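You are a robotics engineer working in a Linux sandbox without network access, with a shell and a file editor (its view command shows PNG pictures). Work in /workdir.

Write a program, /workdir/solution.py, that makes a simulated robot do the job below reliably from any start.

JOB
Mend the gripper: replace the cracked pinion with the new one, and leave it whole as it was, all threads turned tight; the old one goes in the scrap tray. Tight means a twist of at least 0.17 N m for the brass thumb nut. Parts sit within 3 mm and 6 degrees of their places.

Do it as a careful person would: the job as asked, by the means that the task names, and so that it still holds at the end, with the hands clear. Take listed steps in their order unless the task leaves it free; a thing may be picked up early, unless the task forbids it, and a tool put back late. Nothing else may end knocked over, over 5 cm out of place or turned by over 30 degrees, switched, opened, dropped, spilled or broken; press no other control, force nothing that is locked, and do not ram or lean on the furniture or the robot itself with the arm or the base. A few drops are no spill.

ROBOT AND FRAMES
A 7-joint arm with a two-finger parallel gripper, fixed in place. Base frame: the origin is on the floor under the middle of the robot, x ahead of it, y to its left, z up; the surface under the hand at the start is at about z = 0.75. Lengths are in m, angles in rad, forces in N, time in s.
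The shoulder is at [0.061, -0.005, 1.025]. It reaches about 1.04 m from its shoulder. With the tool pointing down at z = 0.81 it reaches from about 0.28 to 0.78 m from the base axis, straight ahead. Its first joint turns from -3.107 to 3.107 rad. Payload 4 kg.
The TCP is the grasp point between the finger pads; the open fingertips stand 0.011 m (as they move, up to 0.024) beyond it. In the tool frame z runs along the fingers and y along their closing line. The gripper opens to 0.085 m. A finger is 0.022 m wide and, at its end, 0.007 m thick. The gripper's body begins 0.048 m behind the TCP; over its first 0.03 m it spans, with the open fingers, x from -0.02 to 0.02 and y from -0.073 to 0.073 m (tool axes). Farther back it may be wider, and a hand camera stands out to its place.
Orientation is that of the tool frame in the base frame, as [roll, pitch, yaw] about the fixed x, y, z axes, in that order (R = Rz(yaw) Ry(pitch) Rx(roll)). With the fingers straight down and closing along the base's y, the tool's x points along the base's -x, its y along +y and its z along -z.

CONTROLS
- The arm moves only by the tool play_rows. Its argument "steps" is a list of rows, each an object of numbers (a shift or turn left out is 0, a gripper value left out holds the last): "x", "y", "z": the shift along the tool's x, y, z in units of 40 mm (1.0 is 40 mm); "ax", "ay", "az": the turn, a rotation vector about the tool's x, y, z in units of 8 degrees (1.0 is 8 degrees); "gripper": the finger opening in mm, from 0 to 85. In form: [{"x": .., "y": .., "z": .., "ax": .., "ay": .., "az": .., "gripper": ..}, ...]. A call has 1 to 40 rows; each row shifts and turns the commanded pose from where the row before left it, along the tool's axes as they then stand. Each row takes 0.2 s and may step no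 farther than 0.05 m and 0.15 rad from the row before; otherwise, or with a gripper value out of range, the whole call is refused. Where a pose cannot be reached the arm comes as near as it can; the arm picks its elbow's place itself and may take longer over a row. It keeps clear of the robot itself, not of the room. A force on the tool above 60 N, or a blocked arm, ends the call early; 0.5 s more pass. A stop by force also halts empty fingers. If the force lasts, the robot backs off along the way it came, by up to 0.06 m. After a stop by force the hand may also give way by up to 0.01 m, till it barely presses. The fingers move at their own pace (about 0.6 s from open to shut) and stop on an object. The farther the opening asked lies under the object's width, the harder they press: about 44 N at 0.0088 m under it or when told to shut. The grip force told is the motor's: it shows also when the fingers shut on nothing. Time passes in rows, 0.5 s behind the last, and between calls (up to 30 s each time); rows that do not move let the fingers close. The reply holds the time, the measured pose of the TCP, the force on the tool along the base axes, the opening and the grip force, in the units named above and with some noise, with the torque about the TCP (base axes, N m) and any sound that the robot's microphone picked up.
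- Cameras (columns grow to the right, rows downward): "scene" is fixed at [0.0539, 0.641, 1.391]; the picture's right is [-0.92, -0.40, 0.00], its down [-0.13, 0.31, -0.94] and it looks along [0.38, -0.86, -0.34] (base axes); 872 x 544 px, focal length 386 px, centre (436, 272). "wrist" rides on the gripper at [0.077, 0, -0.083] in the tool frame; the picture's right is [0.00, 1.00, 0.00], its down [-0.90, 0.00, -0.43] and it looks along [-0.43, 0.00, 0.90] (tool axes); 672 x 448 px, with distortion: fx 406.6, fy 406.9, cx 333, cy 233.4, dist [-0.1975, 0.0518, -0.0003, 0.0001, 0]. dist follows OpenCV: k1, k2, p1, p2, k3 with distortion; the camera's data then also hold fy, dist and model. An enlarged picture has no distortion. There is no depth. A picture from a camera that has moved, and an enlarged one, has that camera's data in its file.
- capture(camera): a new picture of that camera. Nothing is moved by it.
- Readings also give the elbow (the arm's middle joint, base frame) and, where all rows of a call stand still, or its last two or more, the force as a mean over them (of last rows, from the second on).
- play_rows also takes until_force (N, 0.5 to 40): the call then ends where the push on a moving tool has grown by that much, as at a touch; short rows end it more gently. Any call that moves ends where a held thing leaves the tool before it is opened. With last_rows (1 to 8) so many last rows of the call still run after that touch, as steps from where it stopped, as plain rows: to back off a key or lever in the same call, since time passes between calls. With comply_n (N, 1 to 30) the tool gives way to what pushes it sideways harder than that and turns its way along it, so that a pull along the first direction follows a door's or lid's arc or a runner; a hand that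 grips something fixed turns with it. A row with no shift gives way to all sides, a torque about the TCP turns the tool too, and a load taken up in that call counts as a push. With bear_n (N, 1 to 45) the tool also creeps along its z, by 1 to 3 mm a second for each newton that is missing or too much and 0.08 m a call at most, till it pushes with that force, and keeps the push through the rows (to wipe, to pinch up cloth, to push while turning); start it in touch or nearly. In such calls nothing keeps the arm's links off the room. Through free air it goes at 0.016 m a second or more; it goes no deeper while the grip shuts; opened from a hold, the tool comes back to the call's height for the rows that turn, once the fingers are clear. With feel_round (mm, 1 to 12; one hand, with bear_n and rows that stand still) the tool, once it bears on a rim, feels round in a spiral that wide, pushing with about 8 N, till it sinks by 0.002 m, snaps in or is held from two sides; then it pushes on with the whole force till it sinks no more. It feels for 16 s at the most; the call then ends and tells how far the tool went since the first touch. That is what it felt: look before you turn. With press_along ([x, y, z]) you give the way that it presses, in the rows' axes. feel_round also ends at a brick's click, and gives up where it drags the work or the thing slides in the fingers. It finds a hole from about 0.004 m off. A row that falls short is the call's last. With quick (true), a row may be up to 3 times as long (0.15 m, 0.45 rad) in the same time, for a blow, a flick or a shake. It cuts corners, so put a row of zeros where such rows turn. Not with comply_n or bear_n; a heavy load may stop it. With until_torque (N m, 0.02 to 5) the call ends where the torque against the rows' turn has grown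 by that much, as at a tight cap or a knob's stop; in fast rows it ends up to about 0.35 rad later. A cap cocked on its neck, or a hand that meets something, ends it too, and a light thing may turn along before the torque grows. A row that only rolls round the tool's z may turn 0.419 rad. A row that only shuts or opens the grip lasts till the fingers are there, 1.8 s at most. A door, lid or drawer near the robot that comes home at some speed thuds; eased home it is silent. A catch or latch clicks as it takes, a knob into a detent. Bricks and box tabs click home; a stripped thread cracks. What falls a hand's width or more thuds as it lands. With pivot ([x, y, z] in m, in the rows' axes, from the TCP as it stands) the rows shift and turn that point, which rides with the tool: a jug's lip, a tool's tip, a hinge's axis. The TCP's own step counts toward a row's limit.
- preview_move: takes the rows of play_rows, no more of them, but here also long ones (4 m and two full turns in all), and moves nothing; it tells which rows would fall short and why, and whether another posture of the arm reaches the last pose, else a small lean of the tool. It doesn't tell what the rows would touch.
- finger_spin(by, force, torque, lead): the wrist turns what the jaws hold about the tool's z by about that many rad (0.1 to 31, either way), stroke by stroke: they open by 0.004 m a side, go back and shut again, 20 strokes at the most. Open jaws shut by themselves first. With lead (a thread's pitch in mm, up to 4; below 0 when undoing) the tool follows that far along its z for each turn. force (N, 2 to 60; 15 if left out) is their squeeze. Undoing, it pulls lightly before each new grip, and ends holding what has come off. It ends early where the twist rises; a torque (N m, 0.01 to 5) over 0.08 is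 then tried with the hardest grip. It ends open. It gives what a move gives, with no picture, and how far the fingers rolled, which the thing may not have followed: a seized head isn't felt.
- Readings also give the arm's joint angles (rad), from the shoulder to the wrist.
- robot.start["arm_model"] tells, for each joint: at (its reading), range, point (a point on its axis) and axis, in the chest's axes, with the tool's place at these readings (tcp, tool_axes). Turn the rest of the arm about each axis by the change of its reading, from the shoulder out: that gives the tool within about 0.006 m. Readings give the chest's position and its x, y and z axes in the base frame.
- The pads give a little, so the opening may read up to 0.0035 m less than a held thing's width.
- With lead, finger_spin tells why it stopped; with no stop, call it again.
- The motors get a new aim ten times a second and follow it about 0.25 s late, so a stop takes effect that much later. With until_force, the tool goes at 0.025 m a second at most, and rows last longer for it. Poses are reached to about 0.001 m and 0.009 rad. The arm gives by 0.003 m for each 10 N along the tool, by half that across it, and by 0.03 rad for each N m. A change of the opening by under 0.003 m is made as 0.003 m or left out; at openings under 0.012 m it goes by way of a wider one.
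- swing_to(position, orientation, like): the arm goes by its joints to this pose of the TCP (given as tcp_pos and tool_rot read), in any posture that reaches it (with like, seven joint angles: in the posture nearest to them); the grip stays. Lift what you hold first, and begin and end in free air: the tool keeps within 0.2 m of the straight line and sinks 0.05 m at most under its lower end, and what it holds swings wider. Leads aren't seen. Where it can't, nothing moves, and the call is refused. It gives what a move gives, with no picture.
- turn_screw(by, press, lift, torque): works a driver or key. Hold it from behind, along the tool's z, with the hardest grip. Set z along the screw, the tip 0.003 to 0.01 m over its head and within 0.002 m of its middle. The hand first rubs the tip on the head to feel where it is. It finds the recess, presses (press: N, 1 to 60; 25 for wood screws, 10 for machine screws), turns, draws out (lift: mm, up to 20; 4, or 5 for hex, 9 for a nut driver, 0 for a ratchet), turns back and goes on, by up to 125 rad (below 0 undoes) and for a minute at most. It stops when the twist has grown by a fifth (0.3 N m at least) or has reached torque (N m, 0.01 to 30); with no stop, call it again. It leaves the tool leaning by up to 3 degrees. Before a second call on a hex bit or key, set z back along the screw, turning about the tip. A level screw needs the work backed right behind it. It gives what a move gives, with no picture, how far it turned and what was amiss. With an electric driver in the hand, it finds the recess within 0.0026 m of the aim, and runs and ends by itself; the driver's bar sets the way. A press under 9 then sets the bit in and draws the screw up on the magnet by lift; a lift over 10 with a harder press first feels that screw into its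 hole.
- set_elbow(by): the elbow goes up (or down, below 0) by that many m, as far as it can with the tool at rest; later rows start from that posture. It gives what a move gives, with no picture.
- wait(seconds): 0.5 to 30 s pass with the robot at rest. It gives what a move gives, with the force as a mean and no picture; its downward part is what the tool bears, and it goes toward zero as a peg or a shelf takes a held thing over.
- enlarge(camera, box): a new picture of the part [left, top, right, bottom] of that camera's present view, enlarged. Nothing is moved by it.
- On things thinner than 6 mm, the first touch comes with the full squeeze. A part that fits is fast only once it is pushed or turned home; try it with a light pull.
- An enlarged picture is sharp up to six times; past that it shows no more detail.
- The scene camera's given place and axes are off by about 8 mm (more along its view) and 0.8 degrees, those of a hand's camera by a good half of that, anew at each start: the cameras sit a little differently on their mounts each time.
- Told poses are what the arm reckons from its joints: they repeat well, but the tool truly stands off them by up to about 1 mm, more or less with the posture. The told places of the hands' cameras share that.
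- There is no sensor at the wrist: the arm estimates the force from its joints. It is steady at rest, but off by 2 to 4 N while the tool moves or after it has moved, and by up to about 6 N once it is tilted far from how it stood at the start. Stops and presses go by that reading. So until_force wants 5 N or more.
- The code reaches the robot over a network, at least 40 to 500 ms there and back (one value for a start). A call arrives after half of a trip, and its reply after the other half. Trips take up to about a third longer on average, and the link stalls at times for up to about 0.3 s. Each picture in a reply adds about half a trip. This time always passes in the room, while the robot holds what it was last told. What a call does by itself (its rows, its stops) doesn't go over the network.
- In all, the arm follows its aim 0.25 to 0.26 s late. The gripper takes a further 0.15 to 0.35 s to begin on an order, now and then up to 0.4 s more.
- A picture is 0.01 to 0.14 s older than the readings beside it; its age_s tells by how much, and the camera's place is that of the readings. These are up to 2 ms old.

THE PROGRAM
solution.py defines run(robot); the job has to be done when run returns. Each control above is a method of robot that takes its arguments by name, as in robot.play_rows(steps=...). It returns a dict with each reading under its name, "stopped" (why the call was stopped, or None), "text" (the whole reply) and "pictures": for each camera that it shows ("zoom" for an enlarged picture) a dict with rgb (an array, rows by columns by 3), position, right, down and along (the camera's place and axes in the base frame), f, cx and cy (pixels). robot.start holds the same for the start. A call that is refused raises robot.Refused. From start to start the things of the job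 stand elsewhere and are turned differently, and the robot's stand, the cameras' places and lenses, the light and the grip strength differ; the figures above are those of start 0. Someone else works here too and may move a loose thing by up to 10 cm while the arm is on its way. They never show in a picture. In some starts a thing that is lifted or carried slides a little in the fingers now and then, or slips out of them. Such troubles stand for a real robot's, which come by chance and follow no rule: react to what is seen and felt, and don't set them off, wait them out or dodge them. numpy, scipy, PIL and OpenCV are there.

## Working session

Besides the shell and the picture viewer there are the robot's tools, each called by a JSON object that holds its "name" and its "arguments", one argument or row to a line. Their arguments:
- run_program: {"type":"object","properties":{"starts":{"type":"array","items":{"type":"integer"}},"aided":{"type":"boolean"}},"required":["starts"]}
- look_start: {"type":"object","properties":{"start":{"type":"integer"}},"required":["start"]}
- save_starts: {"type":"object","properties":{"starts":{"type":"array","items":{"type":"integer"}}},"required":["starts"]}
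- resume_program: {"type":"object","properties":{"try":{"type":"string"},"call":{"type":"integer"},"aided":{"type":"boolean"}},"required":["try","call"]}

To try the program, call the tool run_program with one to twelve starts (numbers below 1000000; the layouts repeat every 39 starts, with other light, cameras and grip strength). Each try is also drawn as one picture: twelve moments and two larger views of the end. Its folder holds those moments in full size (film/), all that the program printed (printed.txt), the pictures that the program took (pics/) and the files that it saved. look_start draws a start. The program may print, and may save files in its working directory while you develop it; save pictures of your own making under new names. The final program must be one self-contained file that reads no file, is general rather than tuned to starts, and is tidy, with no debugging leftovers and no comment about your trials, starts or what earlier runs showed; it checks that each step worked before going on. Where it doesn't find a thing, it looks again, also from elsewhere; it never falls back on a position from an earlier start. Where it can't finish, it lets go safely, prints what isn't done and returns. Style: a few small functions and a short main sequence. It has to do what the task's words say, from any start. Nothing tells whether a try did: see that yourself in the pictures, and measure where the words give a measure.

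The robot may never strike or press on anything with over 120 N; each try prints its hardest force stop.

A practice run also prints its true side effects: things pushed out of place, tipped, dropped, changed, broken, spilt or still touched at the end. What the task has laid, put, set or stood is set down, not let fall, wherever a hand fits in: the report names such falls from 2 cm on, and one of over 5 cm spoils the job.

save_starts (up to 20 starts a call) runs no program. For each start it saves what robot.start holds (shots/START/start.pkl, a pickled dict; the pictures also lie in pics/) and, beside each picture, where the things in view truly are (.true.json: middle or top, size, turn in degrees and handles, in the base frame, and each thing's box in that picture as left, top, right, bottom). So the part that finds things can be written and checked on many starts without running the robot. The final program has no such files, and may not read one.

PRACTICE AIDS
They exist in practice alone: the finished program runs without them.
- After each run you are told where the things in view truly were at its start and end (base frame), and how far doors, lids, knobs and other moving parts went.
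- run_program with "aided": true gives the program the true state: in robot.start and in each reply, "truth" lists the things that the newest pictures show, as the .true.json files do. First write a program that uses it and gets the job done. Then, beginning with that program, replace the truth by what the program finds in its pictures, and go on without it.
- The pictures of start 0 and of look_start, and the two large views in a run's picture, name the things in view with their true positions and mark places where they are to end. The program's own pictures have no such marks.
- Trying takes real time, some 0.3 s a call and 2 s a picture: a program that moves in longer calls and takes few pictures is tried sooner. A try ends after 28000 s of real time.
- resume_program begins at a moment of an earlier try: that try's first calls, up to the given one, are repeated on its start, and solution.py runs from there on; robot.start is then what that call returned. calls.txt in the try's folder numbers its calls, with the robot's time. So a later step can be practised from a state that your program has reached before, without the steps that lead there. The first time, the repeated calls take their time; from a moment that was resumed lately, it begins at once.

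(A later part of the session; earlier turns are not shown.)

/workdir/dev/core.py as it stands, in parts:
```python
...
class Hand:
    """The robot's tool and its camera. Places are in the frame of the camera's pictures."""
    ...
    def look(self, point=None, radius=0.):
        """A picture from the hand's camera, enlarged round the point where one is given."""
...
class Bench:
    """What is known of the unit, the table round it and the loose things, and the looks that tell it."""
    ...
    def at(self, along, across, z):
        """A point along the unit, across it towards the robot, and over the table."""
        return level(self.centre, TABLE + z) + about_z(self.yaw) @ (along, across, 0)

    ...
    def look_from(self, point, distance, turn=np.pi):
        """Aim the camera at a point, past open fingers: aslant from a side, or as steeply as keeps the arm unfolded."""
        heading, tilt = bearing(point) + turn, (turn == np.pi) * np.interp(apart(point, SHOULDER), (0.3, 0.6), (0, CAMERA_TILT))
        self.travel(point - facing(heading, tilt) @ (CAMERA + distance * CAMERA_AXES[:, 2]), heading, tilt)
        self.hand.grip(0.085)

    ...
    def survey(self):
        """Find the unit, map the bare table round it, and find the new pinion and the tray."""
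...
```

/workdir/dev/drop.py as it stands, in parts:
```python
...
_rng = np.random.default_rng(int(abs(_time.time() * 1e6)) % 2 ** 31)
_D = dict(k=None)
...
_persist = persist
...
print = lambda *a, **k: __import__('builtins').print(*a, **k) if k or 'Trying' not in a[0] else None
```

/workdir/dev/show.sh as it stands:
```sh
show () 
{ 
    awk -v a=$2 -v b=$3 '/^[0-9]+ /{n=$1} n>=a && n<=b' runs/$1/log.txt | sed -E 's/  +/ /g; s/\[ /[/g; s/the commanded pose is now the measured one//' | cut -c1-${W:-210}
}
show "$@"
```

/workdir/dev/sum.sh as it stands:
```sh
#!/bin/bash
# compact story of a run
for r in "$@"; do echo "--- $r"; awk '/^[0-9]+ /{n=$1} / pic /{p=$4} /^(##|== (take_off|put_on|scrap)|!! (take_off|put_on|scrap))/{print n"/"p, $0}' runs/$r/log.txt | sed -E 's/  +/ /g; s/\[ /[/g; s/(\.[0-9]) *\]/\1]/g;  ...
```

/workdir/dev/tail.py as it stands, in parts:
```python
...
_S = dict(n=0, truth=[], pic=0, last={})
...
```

{"name": "run_program", "arguments": {
  "starts": [143,144,145,146,147,150,151,152,155,130,131,138]
}}

```text
start 143: the program ran to its end; ended at 1201 s after 445 calls; force stops 0; side effects: none; picture: runs/033_start143/film.png
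truly, at the start (base frame, m): jaw rack middle [0.635, -0.35, 0.823], turned -135.0 degrees; new pinion middle [0.456, -0.42, 0.761], turned -26.0 degrees; gripper cover middle [0.647, -0.35, 0.834], turned -135.0 degrees; gripper finger middle [0.621, -0.376, 0.861], turned -135.0 degrees; brass thumb nut middle [0.704, -0.294, 0.832], turned -135.0 degrees; gripper finger middle [0.673, -0.324, 0.861], turned 45.0 degrees; brass thumb nut middle [0.59, -0.407, 0.832], turned -135.0 degrees; scrap tray top [0.362, -0.561, 0.754], turned -131.0 degrees; scrap tray middle [0.362, -0.561, 0.763], turned -131.0 degrees
truly, at the end (base frame, m): jaw rack middle [0.634, -0.35, 0.823], turned -135.0 degrees; gripper cover middle [0.648, -0.35, 0.834], turned -135.0 degrees; gripper finger middle [0.62, -0.377, 0.861], turned -135.0 degrees; brass thumb nut middle [0.704, -0.294, 0.832], turned -166.0 degrees; gripper finger middle [0.673, -0.323, 0.861], turned 45.0 degrees; brass thumb nut middle [0.59, -0.407, 0.832], turned -166.0 degrees; cracked pinion middle [0.363, -0.562, 0.765], turned -134.0 degrees; scrap tray top [0.362, -0.561, 0.754], turned -131.0 degrees; leaflet middle [0.761, -0.57, 0.883], turned -126.0 degrees; scrap tray middle [0.362, -0.561, 0.763], turned -131.0 degrees
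The gripper is mended.

start 144: the program ran to its end; ended at 1395 s after 536 calls; force stops 0; side effects: none; picture: runs/033_start144/film.png
truly, at the start (base frame, m): new pinion middle [0.705, -0.265, 0.761], turned 66.0 degrees; gripper cover middle [0.612, -0.385, 0.834], turned -135.0 degrees; gripper finger middle [0.585, -0.412, 0.861], turned -135.0 degrees; brass thumb nut middle [0.668, -0.329, 0.832], turned -135.0 degrees; gripper finger middle [0.638, -0.359, 0.861], turned 45.0 degrees; brass thumb nut middle [0.555, -0.442, 0.832], turned -135.0 degrees; scrap tray top [0.483, -0.585, 0.754], turned -167.0 degrees
truly, at the end (base frame, m): jaw rack middle [0.599, -0.386, 0.823], turned -135.0 degrees; gripper cover middle [0.612, -0.385, 0.834], turned -135.0 degrees; gripper finger middle [0.585, -0.412, 0.861], turned -135.0 degrees; brass thumb nut middle [0.668, -0.329, 0.832], turned -173.0 degrees; gripper finger middle [0.638, -0.359, 0.861], turned 45.0 degrees; brass thumb nut middle [0.555, -0.442, 0.832], turned -174.0 degrees; cracked pinion middle [0.485, -0.586, 0.765], turned -134.0 degrees; scrap tray top [0.483, -0.585, 0.754], turned -167.0 degrees; leaflet middle [0.744, -0.634, 0.883], turned -141.0 degrees; scrap tray middle [0.483, -0.585, 0.763], turned -167.0 degrees
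Trying again: the cover slipped.
Trying again: the finger does not go on.
The gripper is mended.

start 145: the program ran to its end; ended at 1671 s after 622 calls; force stops 0; side effects: none; picture: runs/033_start145/film.png
truly, at the start (base frame, m): jaw rack middle [0.635, -0.279, 0.823], turned -135.0 degrees; new pinion middle [0.698, -0.123, 0.761], turned 102.0 degrees; gripper cover middle [0.647, -0.279, 0.834], turned -135.0 degrees; gripper finger middle [0.621, -0.306, 0.861], turned -135.0 degrees; brass thumb nut middle [0.704, -0.223, 0.832], turned -135.0 degrees; gripper finger middle [0.673, -0.253, 0.861], turned 45.0 degrees; brass thumb nut middle [0.59, -0.336, 0.832], turned -135.0 degrees; scrap tray top [0.397, -0.447, 0.754], turned -98.0 degrees; scrap tray middle [0.397, -0.447, 0.763], turned -98.0 degrees
truly, at the end (base frame, m): jaw rack middle [0.634, -0.279, 0.823], turned -135.0 degrees; gripper cover middle [0.647, -0.279, 0.834], turned -134.0 degrees; gripper finger middle [0.62, -0.306, 0.861], turned -135.0 degrees; brass thumb nut middle [0.704, -0.223, 0.832], turned -176.0 degrees; gripper finger middle [0.673, -0.253, 0.861], turned 45.0 degrees; brass thumb nut middle [0.59, -0.336, 0.832], turned -171.0 degrees; cracked pinion middle [0.399, -0.448, 0.765], turned -116.0 degrees; scrap tray top [0.397, -0.447, 0.754], turned -98.0 degrees; leaflet middle [0.8, -0.461, 0.883], turned -130.0 degrees; scrap tray middle [0.397, -0.447, 0.763], turned -98.0 degrees
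Trying again: the finger slipped.
Trying again: the finger does not stand where it was put.
Trying again: the finger slipped.
Trying again: the finger does not stand where it was put.
The gripper is mended.

start 146: the program ran to its end; ended at 1086 s after 446 calls; force stops 0; side effects: none; picture: runs/033_start146/film.png
truly, at the start (base frame, m): new pinion middle [0.375, -0.385, 0.761], turned -56.0 degrees; gripper cover middle [0.541, -0.315, 0.834], turned -135.0 degrees; gripper finger middle [0.515, -0.341, 0.861], turned -135.0 degrees; brass thumb nut middle [0.598, -0.258, 0.832], turned -135.0 degrees; gripper finger middle [0.567, -0.289, 0.861], turned 45.0 degrees; brass thumb nut middle [0.484, -0.371, 0.832], turned -135.0 degrees; scrap tray top [0.243, -0.492, 0.754], turned -143.0 degrees; scrap tray middle [0.243, -0.492, 0.763], turned -143.0 degrees
truly, at the end (base frame, m): jaw rack middle [0.529, -0.315, 0.823], turned -135.0 degrees; gripper cover middle [0.541, -0.315, 0.834], turned -135.0 degrees; gripper finger middle [0.515, -0.341, 0.861], turned -135.0 degrees; brass thumb nut middle [0.598, -0.258, 0.832], turned -156.0 degrees; gripper finger middle [0.567, -0.288, 0.861], turned 45.0 degrees; brass thumb nut middle [0.484, -0.371, 0.832], turned -169.0 degrees; cracked pinion middle [0.243, -0.493, 0.765], turned -135.0 degrees; scrap tray top [0.243, -0.492, 0.754], turned -143.0 degrees; leaflet middle [0.692, -0.527, 0.883], turned -125.0 degrees; scrap tray middle [0.243, -0.492, 0.763], turned -143.0 degrees
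The gripper is mended.

start 147: the program ran to its end; ended at 1063 s after 446 calls; force stops 0; side effects: none; picture: runs/033_start147/film.png
truly, at the start (base frame, m): jaw rack middle [0.458, -0.385, 0.823], turned -135.0 degrees; new pinion middle [0.261, -0.378, 0.761], turned -85.0 degrees; gripper cover middle [0.47, -0.385, 0.834], turned -135.0 degrees; gripper finger middle [0.444, -0.412, 0.861], turned -135.0 degrees; brass thumb nut middle [0.527, -0.329, 0.832], turned -135.0 degrees; gripper finger middle [0.496, -0.359, 0.861], turned 45.0 degrees; brass thumb nut middle [0.414, -0.442, 0.832], turned -135.0 degrees; scrap tray top [0.223, -0.644, 0.754], turned -161.0 degrees
truly, at the end (base frame, m): jaw rack middle [0.458, -0.385, 0.823], turned -135.0 degrees; gripper cover middle [0.471, -0.386, 0.834], turned -135.0 degrees; gripper finger middle [0.444, -0.412, 0.861], turned -135.0 degrees; brass thumb nut middle [0.527, -0.329, 0.832], turned -166.0 degrees; gripper finger middle [0.497, -0.359, 0.861], turned 45.0 degrees; brass thumb nut middle [0.414, -0.442, 0.832], turned -161.0 degrees; cracked pinion middle [0.224, -0.645, 0.765], turned -135.0 degrees; scrap tray top [0.223, -0.644, 0.754], turned -161.0 degrees; leaflet middle [0.592, -0.532, 0.883], turned -147.0 degrees; scrap tray middle [0.223, -0.644, 0.763], turned -161.0 degrees
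The gripper is mended.

start 150: the program ran to its end; ended at 1126 s after 458 calls; force stops 0; side effects: none; picture: runs/033_start150/film.png
truly, at the start (base frame, m): jaw rack middle [0.528, -0.385, 0.823], turned -135.0 degrees; new pinion middle [0.444, -0.509, 0.761], turned -144.0 degrees; gripper cover middle [0.541, -0.385, 0.834], turned -135.0 degrees; gripper finger middle [0.515, -0.412, 0.861], turned -135.0 degrees; brass thumb nut middle [0.597, -0.329, 0.832], turned -135.0 degrees; gripper finger middle [0.567, -0.359, 0.861], turned 45.0 degrees; brass thumb nut middle [0.484, -0.442, 0.832], turned -135.0 degrees; scrap tray top [0.324, -0.395, 0.754], turned -125.0 degrees; scrap tray middle [0.324, -0.395, 0.763], turned -125.0 degrees
truly, at the end (base frame, m): jaw rack middle [0.529, -0.384, 0.823], turned -135.0 degrees; gripper cover middle [0.541, -0.386, 0.834], turned -135.0 degrees; gripper finger middle [0.515, -0.411, 0.861], turned -135.0 degrees; brass thumb nut middle [0.597, -0.329, 0.832], turned -164.0 degrees; gripper finger middle [0.567, -0.359, 0.861], turned 45.0 degrees; brass thumb nut middle [0.484, -0.442, 0.832], turned -162.0 degrees; cracked pinion middle [0.326, -0.396, 0.765], turned -135.0 degrees; scrap tray top [0.324, -0.395, 0.754], turned -125.0 degrees; leaflet middle [0.655, -0.538, 0.883], turned -126.0 degrees; scrap tray middle [0.324, -0.395, 0.763], turned -125.0 degrees
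The gripper is mended.

start 151: the program ran to its end; ended at 1044 s after 429 calls; force stops 0; side effects: none; picture: runs/033_start151/film.png
truly, at the start (base frame, m): new pinion middle [0.458, -0.248, 0.761], turned 86.0 degrees; gripper cover middle [0.541, -0.385, 0.834], turned -135.0 degrees; gripper finger middle [0.515, -0.412, 0.861], turned -135.0 degrees; brass thumb nut middle [0.597, -0.329, 0.832], turned -135.0 degrees; gripper finger middle [0.567, -0.359, 0.861], turned 45.0 degrees; brass thumb nut middle [0.484, -0.442, 0.832], turned -135.0 degrees; scrap tray top [0.372, -0.341, 0.754], turned 37.0 degrees; scrap tray middle [0.372, -0.341, 0.763], turned 37.0 degrees
truly, at the end (base frame, m): jaw rack middle [0.528, -0.385, 0.823], turned -135.0 degrees; gripper cover middle [0.542, -0.386, 0.834], turned -135.0 degrees; gripper finger middle [0.514, -0.412, 0.861], turned -135.0 degrees; brass thumb nut middle [0.597, -0.329, 0.832], turned -171.0 degrees; gripper finger middle [0.568, -0.359, 0.861], turned 45.0 degrees; brass thumb nut middle [0.484, -0.442, 0.832], turned -166.0 degrees; cracked pinion middle [0.373, -0.342, 0.765], turned -135.0 degrees; scrap tray top [0.372, -0.341, 0.754], turned 37.0 degrees; scrap tray middle [0.372, -0.341, 0.763], turned 37.0 degrees; leaflet middle [0.757, -0.567, 0.883], turned -137.0 degrees
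The gripper is mended.

start 152: the program ran to its end; ended at 1304 s after 495 calls; force stops 0; side effects: none; picture: runs/033_start152/film.png
truly, at the start (base frame, m): new pinion middle [0.418, -0.517, 0.761], turned 78.0 degrees; gripper cover middle [0.505, -0.421, 0.834], turned -135.0 degrees; gripper finger middle [0.479, -0.447, 0.861], turned -135.0 degrees; brass thumb nut middle [0.562, -0.364, 0.832], turned -135.0 degrees; gripper finger middle [0.532, -0.395, 0.861], turned 45.0 degrees; brass thumb nut middle [0.449, -0.477, 0.832], turned -135.0 degrees; scrap tray top [0.199, -0.628, 0.754], turned -160.0 degrees
truly, at the end (base frame, m): jaw rack middle [0.493, -0.421, 0.823], turned -135.0 degrees; gripper cover middle [0.506, -0.42, 0.834], turned -135.0 degrees; gripper finger middle [0.479, -0.447, 0.861], turned -135.0 degrees; brass thumb nut middle [0.562, -0.364, 0.832], turned -167.0 degrees; gripper finger middle [0.532, -0.395, 0.861], turned 45.0 degrees; brass thumb nut middle [0.449, -0.477, 0.832], turned -174.0 degrees; cracked pinion middle [0.201, -0.629, 0.765], turned -135.0 degrees; scrap tray top [0.199, -0.628, 0.754], turned -160.0 degrees; leaflet middle [0.741, -0.602, 0.883], turned -133.0 degrees; scrap tray middle [0.199, -0.628, 0.763], turned -160.0 degrees
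Trying again: the cover slipped.
The gripper is mended.

start 155: the program ran to its end; ended at 1102 s after 437 calls; force stops 0; side effects: none; picture: runs/033_start155/film.png
truly, at the start (base frame, m): new pinion middle [0.104, -0.576, 0.761], turned 94.0 degrees; gripper cover middle [0.26, -0.555, 0.834], turned -180.0 degrees; gripper finger middle [0.223, -0.555, 0.861], turned -180.0 degrees; brass thumb nut middle [0.34, -0.555, 0.832], turned -180.0 degrees; gripper finger middle [0.297, -0.555, 0.861], turned 0.0 degrees; brass thumb nut middle [0.18, -0.555, 0.832], turned -180.0 degrees; scrap tray top [-0.008, -0.505, 0.754], turned -7.0 degrees
truly, at the end (base frame, m): jaw rack middle [0.251, -0.546, 0.823], turned -180.0 degrees; gripper cover middle [0.261, -0.556, 0.834], turned -180.0 degrees; gripper finger middle [0.223, -0.555, 0.861], turned -180.0 degrees; brass thumb nut middle [0.34, -0.555, 0.832], turned 147.0 degrees; gripper finger middle [0.297, -0.555, 0.861], turned 0.0 degrees; brass thumb nut middle [0.18, -0.555, 0.832], turned 157.0 degrees; cracked pinion middle [-0.006, -0.507, 0.765], turned 180.0 degrees; scrap tray top [-0.008, -0.505, 0.754], turned -7.0 degrees; leaflet middle [0.245, -0.774, 0.883], turned 180.0 degrees; scrap tray middle [-0.008, -0.505, 0.763], turned -7.0 degrees
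The gripper is mended.

start 130: the program ran to its end; ended at 1397 s after 564 calls; force stops 0; side effects: none; picture: runs/033_start130/film.png
truly, at the start (base frame, m): jaw rack middle [0.564, -0.279, 0.823], turned -135.0 degrees; new pinion middle [0.591, -0.11, 0.761], turned -139.0 degrees; gripper cover middle [0.576, -0.279, 0.834], turned -135.0 degrees; gripper finger middle [0.55, -0.305, 0.861], turned -135.0 degrees; brass thumb nut middle [0.633, -0.223, 0.832], turned -135.0 degrees; gripper finger middle [0.602, -0.253, 0.861], turned 45.0 degrees; brass thumb nut middle [0.52, -0.336, 0.832], turned -135.0 degrees; scrap tray top [0.312, -0.527, 0.754], turned -162.0 degrees; scrap tray middle [0.312, -0.527, 0.763], turned -162.0 degrees; leaflet middle [0.728, -0.412, 0.883], turned -140.0 degrees
truly, at the end (base frame, m): jaw rack middle [0.564, -0.279, 0.823], turned -135.0 degrees; gripper cover middle [0.577, -0.279, 0.834], turned -135.0 degrees; gripper finger middle [0.551, -0.306, 0.861], turned -135.0 degrees; brass thumb nut middle [0.633, -0.223, 0.832], turned 116.0 degrees; gripper finger middle [0.602, -0.253, 0.861], turned 45.0 degrees; brass thumb nut middle [0.52, -0.336, 0.832], turned -164.0 degrees; cracked pinion middle [0.313, -0.527, 0.765], turned -135.0 degrees; scrap tray top [0.312, -0.527, 0.754], turned -162.0 degrees; leaflet middle [0.728, -0.412, 0.883], turned -140.0 degrees; scrap tray middle [0.312, -0.527, 0.763], turned -162.0 degrees
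Trying again: the thumb nut slipped.
Trying again: the thumb nut does not stand where it was put.
Trying again: the thumb nut does not stand where it was put.
The gripper is mended.

start 131: the program ran to its end; ended at 1226 s after 446 calls; force stops 0; side effects: none; picture: runs/033_start131/film.png
truly, at the start (base frame, m): new pinion middle [0.449, -0.419, 0.761], turned 161.0 degrees; gripper cover middle [0.576, -0.421, 0.834], turned -135.0 degrees; gripper finger middle [0.55, -0.447, 0.861], turned -135.0 degrees; brass thumb nut middle [0.633, -0.364, 0.832], turned -135.0 degrees; gripper finger middle [0.602, -0.395, 0.861], turned 45.0 degrees; brass thumb nut middle [0.52, -0.477, 0.832], turned -135.0 degrees; scrap tray top [0.401, -0.544, 0.754], turned -32.0 degrees; scrap tray middle [0.401, -0.544, 0.763], turned -32.0 degrees
truly, at the end (base frame, m): jaw rack middle [0.563, -0.42, 0.823], turned -135.0 degrees; gripper cover middle [0.577, -0.421, 0.834], turned -135.0 degrees; gripper finger middle [0.55, -0.447, 0.861], turned -135.0 degrees; brass thumb nut middle [0.633, -0.364, 0.832], turned -173.0 degrees; gripper finger middle [0.602, -0.394, 0.861], turned 45.0 degrees; brass thumb nut middle [0.52, -0.477, 0.832], turned -173.0 degrees; cracked pinion middle [0.403, -0.544, 0.765], turned -135.0 degrees; scrap tray top [0.401, -0.544, 0.754], turned -32.0 degrees; scrap tray middle [0.401, -0.544, 0.763], turned -32.0 degrees; leaflet middle [0.764, -0.653, 0.883], turned -137.0 degrees
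The gripper is mended.

start 138: the program ran to its end; ended at 1162 s after 444 calls; force stops 0; side effects: none; picture: runs/033_start138/film.png
truly, at the start (base frame, m): new pinion middle [0.475, -0.439, 0.761], turned -162.0 degrees; gripper cover middle [0.576, -0.35, 0.834], turned -135.0 degrees; gripper finger middle [0.55, -0.376, 0.861], turned -135.0 degrees; brass thumb nut middle [0.633, -0.294, 0.832], turned -135.0 degrees; gripper finger middle [0.602, -0.324, 0.861], turned 45.0 degrees; brass thumb nut middle [0.52, -0.407, 0.832], turned -135.0 degrees; scrap tray top [0.398, -0.26, 0.754], turned -37.0 degrees
truly, at the end (base frame, m): jaw rack middle [0.564, -0.35, 0.823], turned -135.0 degrees; gripper cover middle [0.577, -0.35, 0.834], turned -135.0 degrees; gripper finger middle [0.55, -0.377, 0.861], turned -135.0 degrees; brass thumb nut middle [0.633, -0.294, 0.832], turned -169.0 degrees; gripper finger middle [0.603, -0.323, 0.861], turned 45.0 degrees; brass thumb nut middle [0.52, -0.407, 0.832], turned -168.0 degrees; cracked pinion middle [0.399, -0.259, 0.765], turned -135.0 degrees; scrap tray top [0.398, -0.26, 0.754], turned -37.0 degrees; leaflet middle [0.716, -0.586, 0.883], turned -143.0 degrees; scrap tray middle [0.398, -0.26, 0.763], turned -37.0 degrees
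The gripper is mended.
```

```bash
cd /workdir; N=400 dev/sum.sh 033_start130 | grep -v "!! put_on.*stand" | sed -n 3,30p; grep " fing " runs/033_start130/log.txt | sed -E 's/  +/ /g' | cut -c1-330
```

```text
87/28 == take_off finger
108/31 == take_off thumb nut
144/33 !! take_off thumb nut slipped
161/38 ## examine thumb nut True 0.93 at [171.5 -36.3] 
161/38 == take_off thumb nut
185/41 !! take_off thumb nut does not stand where it was put
202/46 ## examine thumb nut True 0.94 at [211.9 104.2] 
202/46 == take_off thumb nut
224/48 !! take_off thumb nut does not stand where it was put
244/53 ## examine thumb nut True 0.89 at [178.6 21.9] 
244/53 == take_off thumb nut
267/55 == take_off thumb nut
310/58 == take_off cover
333/61 == take_off bush
354/64 == scrap cracked pinion
391/72 == put_on new pinion
409/75 == put_on bush
429/77 == put_on cover
449/79 == put_on thumb nut
482/81 == put_on thumb nut
517/83 == put_on finger
539/86 == put_on finger
477 fing 12 30 0.2 1 t 1125.8 [ 519.2 -336.1 851.4] e [ 0.2 -0.1 -1. ] [ 1. 5. -2630.] F [-0.2 -0.5 -1.8] op 35.7 0 q [-0.4 -1.4] ['fingers rolled: 3.281', 'strokes: 3', 'stopped: the twist at the wrist rose to the torque asked for']
478 fing 1.5 30 0.4 1 t 1138.1 [ 519.1 -336.1 851.3] e [-0.1 0. -0.1] [ 1. -2. -262.] F [-1. 0.1 0.4] op 35.7 0 q [-0.3 -1.6] ['fingers rolled: 0.035', 'strokes: 2', 'stopped: the twist at the wrist rose to the torque asked for']
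512 fing 12 30 0.2 1 t 1277.4 [ 632.5 -222.2 851.1] e [-0.6 0.2 -0.9] [ 3. 4. -2494.] F [ 1.3 -0.8 0.1] op 35.7 0 q [-0.6 -1.6] ['fingers rolled: 3.089', 'strokes: 3', 'stopped: the twist at the wrist rose to the torque asked for']
513 fing 1.5 30 0.4 1 t 1289.7 [ 632.6 -222.3 851.1] e [ 0.1 -0.1 0. ] [ -1. 1. -218.] F [ 0. -0.4 -0.3] op 35.7 0 q [-0.5 -1.8] ['fingers rolled: 0.017', 'strokes: 2', 'stopped: the twist at the wrist rose to the torque asked for']
```

```bash
cd /workdir; python3 dev/util.py 4 0.45 033_start130:33,38,41,46,48,53,81,83; grep -h " fing " runs/033_start{143,146,147}/log.txt | sed -E 's/  +/ /g; s/e \[.*q \[[^]]*\]//' | cut -c1-130
```

```text
349 fing 12 30 0.2 1 t 894.6 [ 590.9 -406.8 851.6]  ['fingers rolled: 3.072', 'strokes: 3', 'stopped: the twist at the wrist rose 
350 fing 1.5 30 0.4 1 t 912.1 [ 591.2 -406.7 851.5]  ['fingers rolled: 1.501', 'strokes: 3']
385 fing 12 30 0.2 1 t 1069.4 [ 703.7 -293.4 853.1]  ['fingers rolled: 3.211', 'strokes: 3', 'stopped: the twist at the wrist rose
386 fing 1.5 30 0.4 1 t 1082.4 [ 704. -293.1 853.1]  ['fingers rolled: 0.279', 'strokes: 2', 'stopped: the twist at the wrist rose
354 fing 12 30 0.2 1 t 808.2 [ 484.6 -370.9 851.7]  ['fingers rolled: 3.386', 'strokes: 3', 'stopped: the twist at the wrist rose 
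355 fing 1.5 30 0.4 1 t 824.8 [ 484.5 -371.3 851.3]  ['fingers rolled: 1.501', 'strokes: 3']
388 fing 12 30 0.2 1 t 960.5 [ 597.5 -258. 852.3]  ['fingers rolled: 3.316', 'strokes: 3', 'stopped: the twist at the wrist rose t
389 fing 1.5 30 0.4 1 t 977.1 [ 597.7 -257.9 852. ]  ['fingers rolled: 1.501', 'strokes: 3']
363 fing 12 30 0.2 1 t 810.8 [ 413.2 -442.6 851.8]  ['fingers rolled: 3.508', 'strokes: 3', 'stopped: the twist at the wrist rose 
364 fing 1.5 30 0.4 1 t 823.1 [ 413.1 -442.5 851.7]  ['fingers rolled: 0.035', 'strokes: 2', 'stopped: the twist at the wrist rose
397 fing 12 30 0.2 1 t 955.4 [ 526.4 -329.6 852. ]  ['fingers rolled: 3.683', 'strokes: 3', 'stopped: the twist at the wrist rose 
398 fing 1.5 30 0.4 1 t 967.7 [ 525.7 -330. 852.3]  ['fingers rolled: 0.017', 'strokes: 2', 'stopped: the twist at the wrist rose 
```

View /tmp/a.png

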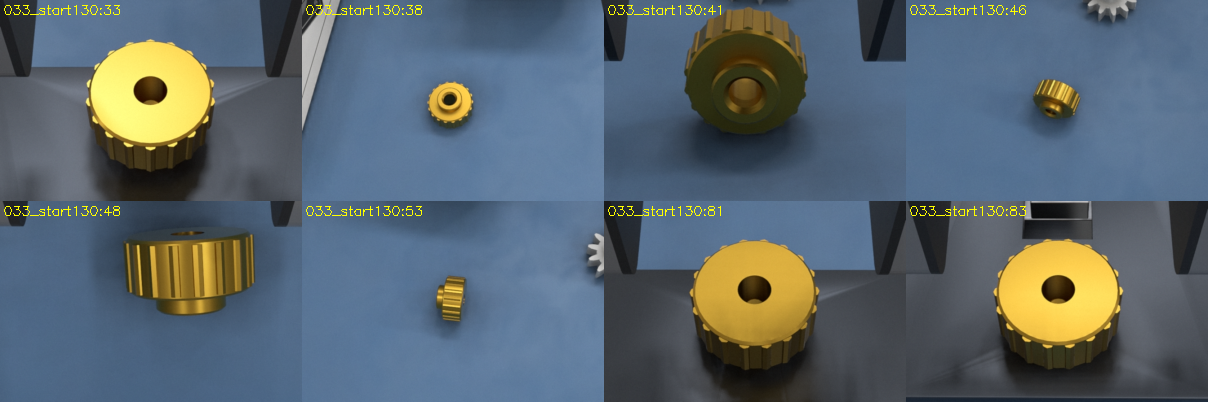

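```bash
cd /workdir; cat > dev/drop2.py <<'EOF'

def _run(robot):
    bench = Bench(Hand(robot)); bench.survey()
    try:
        for n in range(2):
            for step, lo, hi in (take_off, 8, 15), (put_on, 11, 18):
                for part in bench.fingers:
                    _D['k'] = int(_rng.integers(lo, hi)); _D['limit'] = _S['n'] + 330
                    _persist(step, bench, part)
    except Stuck as e:
        print('STUCK', e); _D['limit'] = 1e9; _D['k'] = None
        for turn in np.pi, 1.9:
            bench.look_from(bench.at(0, 0, 0.07), 0.35, turn); bench.hand.look(bench.at(0, 0, 0.07), 0.13)
EOF
cat dev/core.py dev/tail.py dev/drop.py dev/drop2.py > solution.py
```

```text
(no output)
```

{"name": "run_program", "arguments": {
  "starts": [1,2,4,5,7,8],
  "aided": true
}}

```text
start 1: the program ran to its end; ended at 152 s after 96 calls; force stops 0; side effects: none; picture: runs/034_start1/film.png
truly, at the start (base frame, m): jaw rack middle [0.528, -0.314, 0.823], turned -135.0 degrees; new pinion middle [0.577, -0.148, 0.761], turned -68.0 degrees; gripper cover middle [0.541, -0.315, 0.834], turned -135.0 degrees; gripper finger middle [0.515, -0.341, 0.861], turned -135.0 degrees; brass thumb nut middle [0.597, -0.258, 0.832], turned -135.0 degrees; gripper finger middle [0.567, -0.289, 0.861], turned 45.0 degrees; brass thumb nut middle [0.484, -0.371, 0.832], turned -135.0 degrees; scrap tray top [0.313, -0.55, 0.754], turned 124.0 degrees; scrap tray middle [0.313, -0.55, 0.763], turned 124.0 degrees
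truly, at the end (base frame, m): jaw rack middle [0.529, -0.315, 0.823], turned -135.0 degrees; new pinion middle [0.577, -0.148, 0.761], turned -68.0 degrees; gripper cover middle [0.541, -0.315, 0.834], turned -135.0 degrees; gripper finger middle [0.372, -0.087, 0.759], turned -148.0 degrees; brass thumb nut middle [0.597, -0.258, 0.832], turned -135.0 degrees; gripper finger middle [0.567, -0.289, 0.861], turned 45.0 degrees; brass thumb nut middle [0.484, -0.371, 0.832], turned -135.0 degrees; scrap tray top [0.313, -0.55, 0.754], turned 124.0 degrees; leaflet middle [0.692, -0.442, 0.883], turned -135.0 degrees; scrap tray middle [0.313, -0.55, 0.763], turned 124.0 degrees
STUCK the hand cannot get at the finger

start 2: the program ran to its end; ended at 1259 s after 748 calls; force stops 0; side effects: none; picture: runs/034_start2/film.png
truly, at the start (base frame, m): jaw rack middle [0.528, -0.314, 0.823], turned -135.0 degrees; new pinion middle [0.352, -0.444, 0.761], turned -84.0 degrees; gripper cover middle [0.541, -0.315, 0.834], turned -135.0 degrees; gripper finger middle [0.515, -0.341, 0.861], turned -135.0 degrees; brass thumb nut middle [0.597, -0.258, 0.832], turned -135.0 degrees; gripper finger middle [0.567, -0.289, 0.861], turned 45.0 degrees; brass thumb nut middle [0.484, -0.371, 0.832], turned -135.0 degrees; scrap tray top [0.333, -0.583, 0.754], turned -158.0 degrees; scrap tray middle [0.333, -0.583, 0.763], turned -158.0 degrees
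truly, at the end (base frame, m): jaw rack middle [0.553, -0.316, 0.823], turned 45.0 degrees; new pinion middle [0.352, -0.444, 0.761], turned -84.0 degrees; gripper cover middle [0.541, -0.315, 0.834], turned -135.0 degrees; gripper finger middle [0.515, -0.341, 0.861], turned -135.0 degrees; brass thumb nut middle [0.597, -0.258, 0.832], turned -135.0 degrees; gripper finger middle [0.597, -0.282, 0.843], turned 105.0 degrees; brass thumb nut middle [0.484, -0.371, 0.832], turned -135.0 degrees; scrap tray top [0.333, -0.583, 0.754], turned -158.0 degrees; leaflet middle [0.789, -0.505, 0.883], turned -137.0 degrees; scrap tray middle [0.333, -0.583, 0.763], turned -158.0 degrees
STUCK the hand cannot get at the finger

start 4: the program ran to its end; ended at 1439 s after 662 calls; force stops 0; side effects: none; picture: runs/034_start4/film.png
truly, at the start (base frame, m): new pinion middle [0.461, -0.416, 0.761], turned 14.0 degrees; gripper cover middle [0.576, -0.35, 0.834], turned -135.0 degrees; gripper finger middle [0.55, -0.376, 0.861], turned -135.0 degrees; brass thumb nut middle [0.633, -0.294, 0.832], turned -135.0 degrees; gripper finger middle [0.602, -0.324, 0.861], turned 45.0 degrees; brass thumb nut middle [0.52, -0.407, 0.832], turned -135.0 degrees; scrap tray top [0.337, -0.464, 0.754], turned 47.0 degrees
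truly, at the end (base frame, m): jaw rack middle [0.589, -0.351, 0.823], turned 45.0 degrees; new pinion middle [0.461, -0.416, 0.761], turned 14.0 degrees; gripper cover middle [0.576, -0.35, 0.834], turned -135.0 degrees; gripper finger middle [0.55, -0.376, 0.861], turned -135.0 degrees; brass thumb nut middle [0.633, -0.294, 0.832], turned -135.0 degrees; gripper finger middle [0.639, -0.172, 0.759], turned -45.0 degrees; brass thumb nut middle [0.52, -0.407, 0.832], turned -135.0 degrees; scrap tray top [0.337, -0.464, 0.754], turned 47.0 degrees; leaflet middle [0.77, -0.543, 0.883], turned -123.0 degrees; scrap tray middle [0.337, -0.464, 0.763], turned 47.0 degrees
STUCK harness: step too long

start 5: the program ran to its end; ended at 189 s after 124 calls; force stops 0; side effects: none; picture: runs/034_start5/film.png
truly, at the start (base frame, m): new pinion middle [0.413, -0.201, 0.761], turned -122.0 degrees; gripper cover middle [0.612, -0.244, 0.834], turned -135.0 degrees; gripper finger middle [0.585, -0.27, 0.861], turned -135.0 degrees; brass thumb nut middle [0.668, -0.187, 0.832], turned -135.0 degrees; gripper finger middle [0.638, -0.218, 0.861], turned 45.0 degrees; brass thumb nut middle [0.555, -0.301, 0.832], turned -135.0 degrees; scrap tray top [0.465, -0.325, 0.754], turned 14.0 degrees
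truly, at the end (base frame, m): jaw rack middle [0.599, -0.244, 0.823], turned -135.0 degrees; jaw rack middle [0.624, -0.244, 0.823], turned 45.0 degrees; new pinion middle [0.413, -0.201, 0.761], turned -122.0 degrees; gripper cover middle [0.612, -0.244, 0.834], turned -135.0 degrees; gripper finger middle [0.57, -0.25, 0.859], turned -135.0 degrees; brass thumb nut middle [0.668, -0.187, 0.832], turned -135.0 degrees; gripper finger middle [0.638, -0.218, 0.861], turned 45.0 degrees; brass thumb nut middle [0.555, -0.301, 0.832], turned -135.0 degrees; scrap tray top [0.465, -0.325, 0.754], turned 14.0 degrees; leaflet middle [0.658, -0.488, 0.883], turned -133.0 degrees; scrap tray middle [0.465, -0.325, 0.763], turned 14.0 degrees
STUCK the hand cannot get at the finger

start 7: the program ran to its end; ended at 1480 s after 752 calls; force stops 0; side effects: none; picture: runs/034_start7/film.png
truly, at the start (base frame, m): new pinion middle [0.412, -0.288, 0.761], turned 117.0 degrees; gripper cover middle [0.612, -0.315, 0.834], turned -135.0 degrees; gripper finger middle [0.585, -0.341, 0.861], turned -135.0 degrees; brass thumb nut middle [0.668, -0.258, 0.832], turned -135.0 degrees; gripper finger middle [0.638, -0.289, 0.861], turned 45.0 degrees; brass thumb nut middle [0.555, -0.371, 0.832], turned -135.0 degrees; scrap tray top [0.519, -0.227, 0.754], turned -131.0 degrees; scrap tray middle [0.519, -0.227, 0.763], turned -131.0 degrees
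truly, at the end (base frame, m): jaw rack middle [0.625, -0.314, 0.823], turned 45.0 degrees; new pinion middle [0.412, -0.288, 0.761], turned 117.0 degrees; gripper cover middle [0.612, -0.315, 0.834], turned -135.0 degrees; gripper finger middle [0.585, -0.341, 0.861], turned -135.0 degrees; brass thumb nut middle [0.668, -0.258, 0.832], turned -135.0 degrees; gripper finger middle [0.638, -0.288, 0.861], turned 45.0 degrees; brass thumb nut middle [0.555, -0.371, 0.832], turned -135.0 degrees; scrap tray top [0.514, -0.227, 0.754], turned -131.0 degrees; scrap tray middle [0.514, -0.227, 0.763], turned -131.0 degrees; leaflet middle [0.799, -0.528, 0.883], turned -144.0 degrees

start 8: the program ran to its end; ended at 861 s after 473 calls; force stops 0; side effects: none; picture: runs/034_start8/film.png
truly, at the start (base frame, m): jaw rack middle [0.458, -0.385, 0.823], turned -135.0 degrees; new pinion middle [0.293, -0.431, 0.761], turned -56.0 degrees; gripper cover middle [0.47, -0.385, 0.834], turned -135.0 degrees; gripper finger middle [0.444, -0.412, 0.861], turned -135.0 degrees; brass thumb nut middle [0.527, -0.329, 0.832], turned -135.0 degrees; gripper finger middle [0.496, -0.359, 0.861], turned 45.0 degrees; brass thumb nut middle [0.414, -0.442, 0.832], turned -135.0 degrees; scrap tray top [0.21, -0.536, 0.754], turned 163.0 degrees
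truly, at the end (base frame, m): jaw rack middle [0.458, -0.385, 0.823], turned -135.0 degrees; jaw rack middle [0.482, -0.386, 0.823], turned 45.0 degrees; new pinion middle [0.293, -0.431, 0.761], turned -56.0 degrees; gripper cover middle [0.47, -0.385, 0.834], turned -135.0 degrees; gripper finger middle [0.351, -0.324, 0.785], turned -134.0 degrees; brass thumb nut middle [0.527, -0.329, 0.832], turned -135.0 degrees; gripper finger middle [0.177, -0.106, 0.058], turned -23.0 degrees; brass thumb nut middle [0.414, -0.442, 0.832], turned -135.0 degrees; scrap tray top [0.178, -0.503, 0.754], turned 178.0 degrees; leaflet middle [0.57, -0.618, 0.883], turned -151.0 degrees; scrap tray middle [0.178, -0.503, 0.763], turned 178.0 degrees
STUCK it went wrong too often with the finger
```

```bash
cd /workdir; for s in 1 2 4 5 7 8; do echo "s$s drops $(grep -c DROP runs/034_start$s/log.txt)"; done; f(){ N=400 dev/sum.sh 034_start$1 | grep -E "##|!! take_off" | grep -v slipped | tail -$2 | cut -c1-135; }; f 1 4; echo; f 2 4; echo; f 4 14; echo; f 5 5; echo; f 8 14
```

```text
s1 drops 1
s2 drops 8
s4 drops 4
s5 drops 1
s7 drops 8
s8 drops 2
68/24 ## DROP finger
87/29 ## examine finger True 0.51 at [-379.8 33.5] true [37.1 0.4 111. ] tilt 0 got 26 err [-291.2 -249.4 -109.5]
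90/30 !! take_off Stuck the hand cannot get at the finger

649/123 ## DROP finger
671/128 ## examine finger False 0.44 at [129.3 17.6] true [85.8 -0. 98. ] tilt 106
709/138 !! take_off finger was not gripped
742/149 !! take_off Stuck the hand cannot get at the finger

395/82 ## examine finger True 0.89 at [141.9 113.9] true [139.6 112.6 9. ] tilt 107 got 107 err [-1.1 -0.9 6.3]
418/84 !! take_off finger does not stand where it was put
439/89 ## examine finger True 0.91 at [-12.6 129.6] true [-10.3 128.2 9. ] tilt 107 got 106 err [0.4 0.1 7. ]
464/91 !! take_off finger does not stand where it was put
485/96 ## examine finger True 0.89 at [140.9 114. ] true [138.9 113.3 9. ] tilt 107 got 107 err [-0.3 -1.5 6.4]
505/98 !! take_off finger does not stand where it was put
528/103 ## examine finger True 0.89 at [-13.6 127.6] true [-11. 126.1 9. ] tilt 107 got 106 err [0.7 0.8 6.8]
549/105 !! take_off finger does not stand where it was put
570/110 ## examine finger True 0.91 at [171.2 98.1] true [168.6 97.7 9. ] tilt 107 got 106 err [-0.4 -1.5 6.5]
591/112 !! take_off finger does not stand where it was put
608/117 ## examine finger True 0.91 at [83.9 127.2] true [81.6 125.4 9. ] tilt 107 got 106 err [-1.2 -0.8 6.4]
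630/119 !! take_off finger does not stand where it was put
646/124 ## examine finger True 0.91 at [171. 83.1] true [170.7 81.5 9. ] tilt 107 got 106 err [1.2 -1.3 6. ]
653/125 !! take_off Stuck harness: step too long

71/24 ## DROP finger
93/30 ## examine finger False -0.0 at [-40.7 63.8] true [-32.9 24.1 109. ] tilt 0
118/39 !! take_off Stuck the hand cannot get at the finger

173/47 ## examine finger True 0.89 at [-172.8 -7.6] true [-176.3 -8.3 14. ] tilt 87 got 88 err [0.5 1.6 -0.4]
207/51 ## DROP finger
279/71 !! take_off finger was not gripped
297/76 ## examine finger True 0.66 at [-332.7 132.6] true [-40.6 127.5 35. ] tilt 0 got 91 err [-200.1 -202.6 -21.2]
307/77 !! take_off finger was not gripped
324/82 ## examine finger True 0.57 at [-343.1 71.3] true [-40.6 127.5 35. ] tilt 0 got 88 err [-159. -266.7 -21.6]
335/83 !! take_off finger was not gripped
352/88 ## examine finger True 0.52 at [-343.7 103.3] true [-40.6 127.5 35. ] tilt 0 got 101 err [-211.8 -219.4 -13. ]
365/89 !! take_off finger was not gripped
382/94 ## examine finger False 0.46 at [-288.4 148.3] true [-40.6 127.5 35. ] tilt 0
400/100 ## examine finger False 0.46 at [-243.1 125.7] true [-40.6 127.5 35. ] tilt 0
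415/105 ## examine finger False 0.46 at [-289.4 144.6] true [-40.6 127.5 35. ] tilt 0
430/110 ## examine finger False 0.47 at [-294.2 153.5] true [-40.6 127.5 35. ] tilt 0
461/118 !! take_off finger was not gripped
```

```bash
cd /workdir; for s in 1 2 4 5 8; do grep " pic " runs/034_start$s/log.txt | tail -1 | cut -c1-30; done; python3 dev/util.py 4 0.5 034_start1:25,29 034_start2:150,151 034_start5:40,41 034_start4:119,124 034_start8:52,60,70,76
```

```text
96 enlarge pic 32 [105.0, 82.0
748 enlarge pic 151 [104.0, 81
662 enlarge pic 127 [115.0, 83
124 enlarge pic 41 [109.0, 84.
473 enlarge pic 120 [104.0, 85
```

View /tmp/a.png

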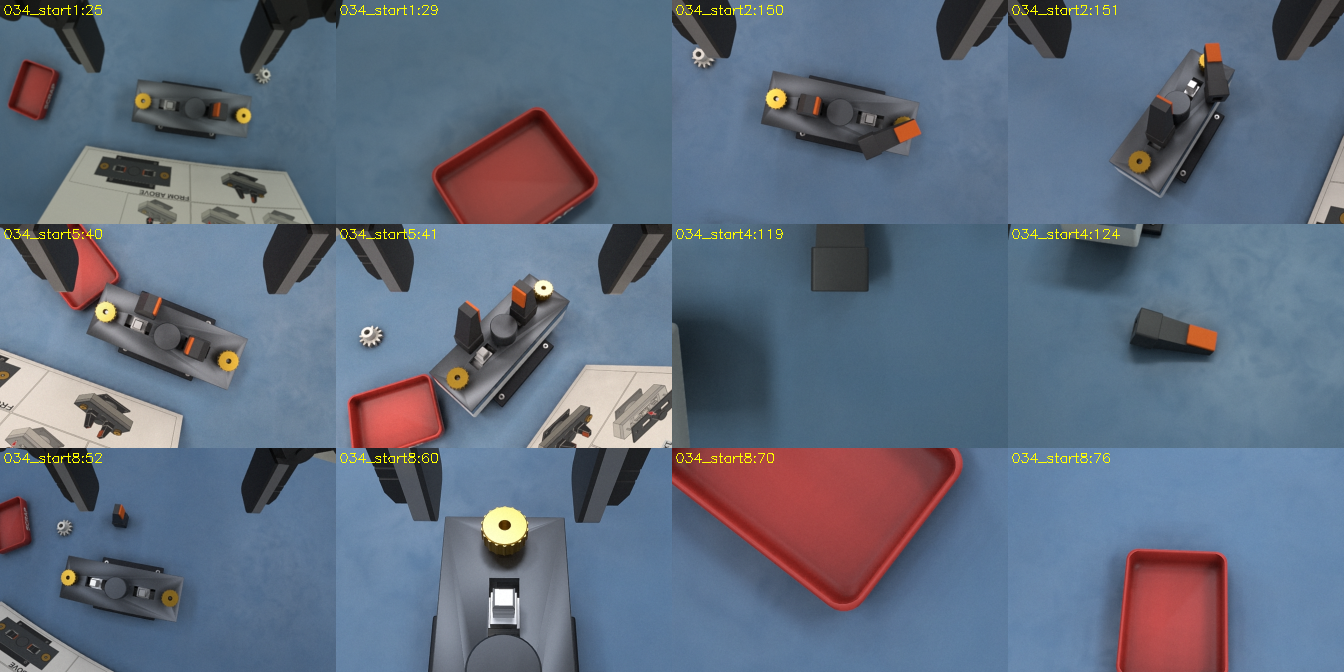

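```bash
cd /workdir; grep "match tray" runs/034_start{1,8}/log.txt | cut -c1-170; W=130 dev/show.sh 034_start4 405 418 | grep -v -E "truth|set_"; N=400 dev/sum.sh 034_start{2,7} | grep -E "examine.*True|!! take_off" | grep -v slipped | sed -E 's/.*True ([0-9.]+) at.*tilt ([0-9]+) got ([0-9]+).*/[\1 \2 \3]/; s/.*!! take_off finger (.{12}).*/\1/' | tr '\n' ' '; W=150 dev/show.sh 034_start8 236 279 | grep -E "match|==|##"
```

```text
runs/034_start1/log.txt:   match tray score 0.22 [ 324.  -532.4  750. ] 45.5 moved [-217.1 -216.8] span 200 grain 1.24 err [10.9 18.   0. ] -78.5
runs/034_start1/log.txt:   match tray score 0.57 [ 329.3 -538.7  750. ] 123.8 moved [ 5.3 -6.4] span 5 grain 0.46 err [16.2 11.6 -0.1] -0.2
runs/034_start8/log.txt:   match tray score 0.05 [ 686.2 -549.4  750. ] -58.1 moved [ 216.5 -163.9] span 200 grain 1.15 err [477.  -13.4  -0.1] -41.1
runs/034_start8/log.txt:   match tray score 0.11 [ 705.7 -567.3  750. ] 30.4 moved [ 207.7 -153.5] span 200 grain 1.16 err [496.4 -31.2  -0.1] 47.4
runs/034_start8/log.txt:   match tray score 0.77 [ 212.1 -536.6  750. ] -16.4 moved [-109.1   53.9] span 200 grain 1.02 err [ 3.  -0.3 -0.3] 0.6
runs/034_start8/log.txt:   match tray score 0.73 [ 210.2 -536.7  750. ] -16.9 moved [-1.9 -0.1] span 5 grain 0.39 err [ 1.1 -0.4 -0.3] 0.1
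405 play 2 t 835.6 [589.6 -176.7 775.6] e [-0.4 0.3 -0.3] [-3. 0. -2.] F [1.8 2.4 1.2] op 41.3 0 q [0.3 -2.3] 
406 play 2 t 836.9 [590.1 -177.7 775.5] e [0.1 -0.7 -0.4] [-2. 1. -3.] F [0.6 1.9 1.1] op 41.3 0 q [0.3 -2.3] 
407 play 2 t 838.1 [590.1 -177.6 775.7] e [0.1 -0.6 -0.2] [-3. 0. -2.] F [0.4 1.8 1.3] op 41.3 0 q [0.3 -2.3] 
408 play 2 t 839.3 [589.1 -177. 775.8] e [-0.9 0. -0.1] [3. 9. 5.] F [0.7 0.9 0.4] op 41.3 0 q [0.3 -2.3] 
409 play g0 t 840.9 [589.5 -176.7 776.3] e [-0. 0.3 0.5] [3. 5. 5.] F [1. 1. 0.5] op 25.9 39 q [0.3 -2.3] 
== park
410 play 8 t 843.3 [589.7 -177.6 938.4] e [0.2 -0.6 0.3] [7. 3. -0.] F [-0.4 1. -0.7] op 25.9 38 q [0.4 -2.1] 
411 play 30 t 850.7 [491.1 -256.1 938.7] e [0.1 -0.6 0.6] [4. -2. 7.] F [0.9 2.1 -0.7] op 25.9 39 q [-0.8 -1.5] 
413 play 5 t 854.6 [490.5 -254.8 848. ] e [-0.5 0.7 -0.2] [3. -2. -2.] F [-1.1 0.9 0.4] op 25.9 40 q [-0.3 -1. ] 
414 play 14 8 t 858.2 [490.9 -255.6 784.2] e [-0.1 -0.1 0. ] [3. -2. -2.] F [-0.1 0.6 -1.2] op 25.9 39 q [-0.3 -0.9] 
415 play 7 7 t 860.2 [491. -255.4 778.5] e [0. 0.1 8.3] [0. -2. -4.] F [-0.8 0.3 0.3] op 25.9 38 q [-0.3 -0.9] ["stopped in row 6:
416 play g40 t 861.6 [491.1 -255.3 778.5] e [0.1 0.2 0. ] [0. -1. -3.] F [-0.9 0.4 -0.2] op 41.3 0 q [-0.3 -0.9] 
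417 play 10 t 864.3 [452.2 -295.1 843.2] e [0.4 -0.5 0.4] [0. -2. -2.] F [0.7 1.1 -1.7] op 41.3 0 q [-0.3 -0.9] 
418 enlarge pic 84 [175.0, 55.0, 480.0, 258.0]
 match finger score -0.10 [505.6 -239.3 750. ] 226.2 moved [-0.4 1.1] span 5 grain 0.26 err [28. 28.3 14.2] 2.2
!! park Mishap the finger does not stand where it was put
!! take_off Mishap the finger does not stand where it was put
!! put_on Mishap the finger does not stand where it was put
[0.88 0 107] does not sta [0.88 87 89] 198/52 !! take_off arm was held up [0.89 95 94] does not sta [0.91 95 96] [0.9 95 94] does not sta [0.89 95 95] [0.83 0 0] was not grip 742/149 !! take_off Stuck the hand cannot get at the finger [0.85 87 90] does not sta [0.92 87 88] [0.92 95 93] does not sta [0.92 95 96] [0.89 95 93] does not sta [0.93 95 93] [0.87 95 94] [0.91 95 93] does not sta [0.9 95 93] [0.69 0 0] [0.92 95 94]  match finger score 0.25 [502.9 -363.7 826. ] -219.2 moved [6.3 -5. ] span 5 grain 0.26 err [152.9 -39.5 76. ] -85.2
 match finger score 0.48 [426. -429.8 750. ] -140.4 moved [-70.7 -71.2] span 200 grain 1.00 err [75.6 -105.7 0.1] -6.4
 match finger score 0.22 [424.6 -430.2 750. ] -138.2 moved [-1.4 -0.3] span 5 grain 0.23 err [74.2 -106.1 0.1] -4.2
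 match finger score 0.43 [304.2 -533.5 750. ] -194.1 moved [-193.9 -119.7] span 200 grain 1.12 err [-45.9 -209.5 -0.1] -60.1
 match finger score 0.42 [303.7 -533.8 750. ] 163.0 moved [-0.5 -0.3] span 5 grain 0.27 err [-46.5 -209.8 -0.1] -63.0
 match finger score -0.37 [309.2 -534.3 750. ] 180.3 moved [5.5 -0.5] span 5 grain 0.26 err [-41.5 -210. 0.1] -45.7
 match finger score 0.44 [252.3 -526.4 750. ] 72.5 moved [-51.4 7.4] span 200 grain 0.98 err [-97.9 -202.2 -0.1] 26.5
 match finger score 0.42 [254. -523.4 750. ] 72.5 moved [1.7 3. ] span 5 grain 0.22 err [-96.2 -199.1 -0.1] 26.5
 match finger score -0.16 [252. -525.4 750. ] 163.0 moved [-2. -2.] span 5 grain 0.25 err [-98.4 -200.9 -0.4] -63.0
 match finger score 0.46 [240.9 -568.6 750. ] -18.8 moved [-13.1 -45.2] span 200 grain 0.97 err [-109.2 -244.6 0.1] -64.8
 match finger score 0.46 [242. -568.2 750. ] -17.2 moved [1. 0.4] span 5 grain 0.22 err [-108.2 -244.2 0.1] -63.2
 match finger score 0.27 [239.9 -560.9 750. ] -12.1 moved [-2.1 7.3] span 5 grain 0.26 err [-110.8 -236.9 0.1] -58.1
```

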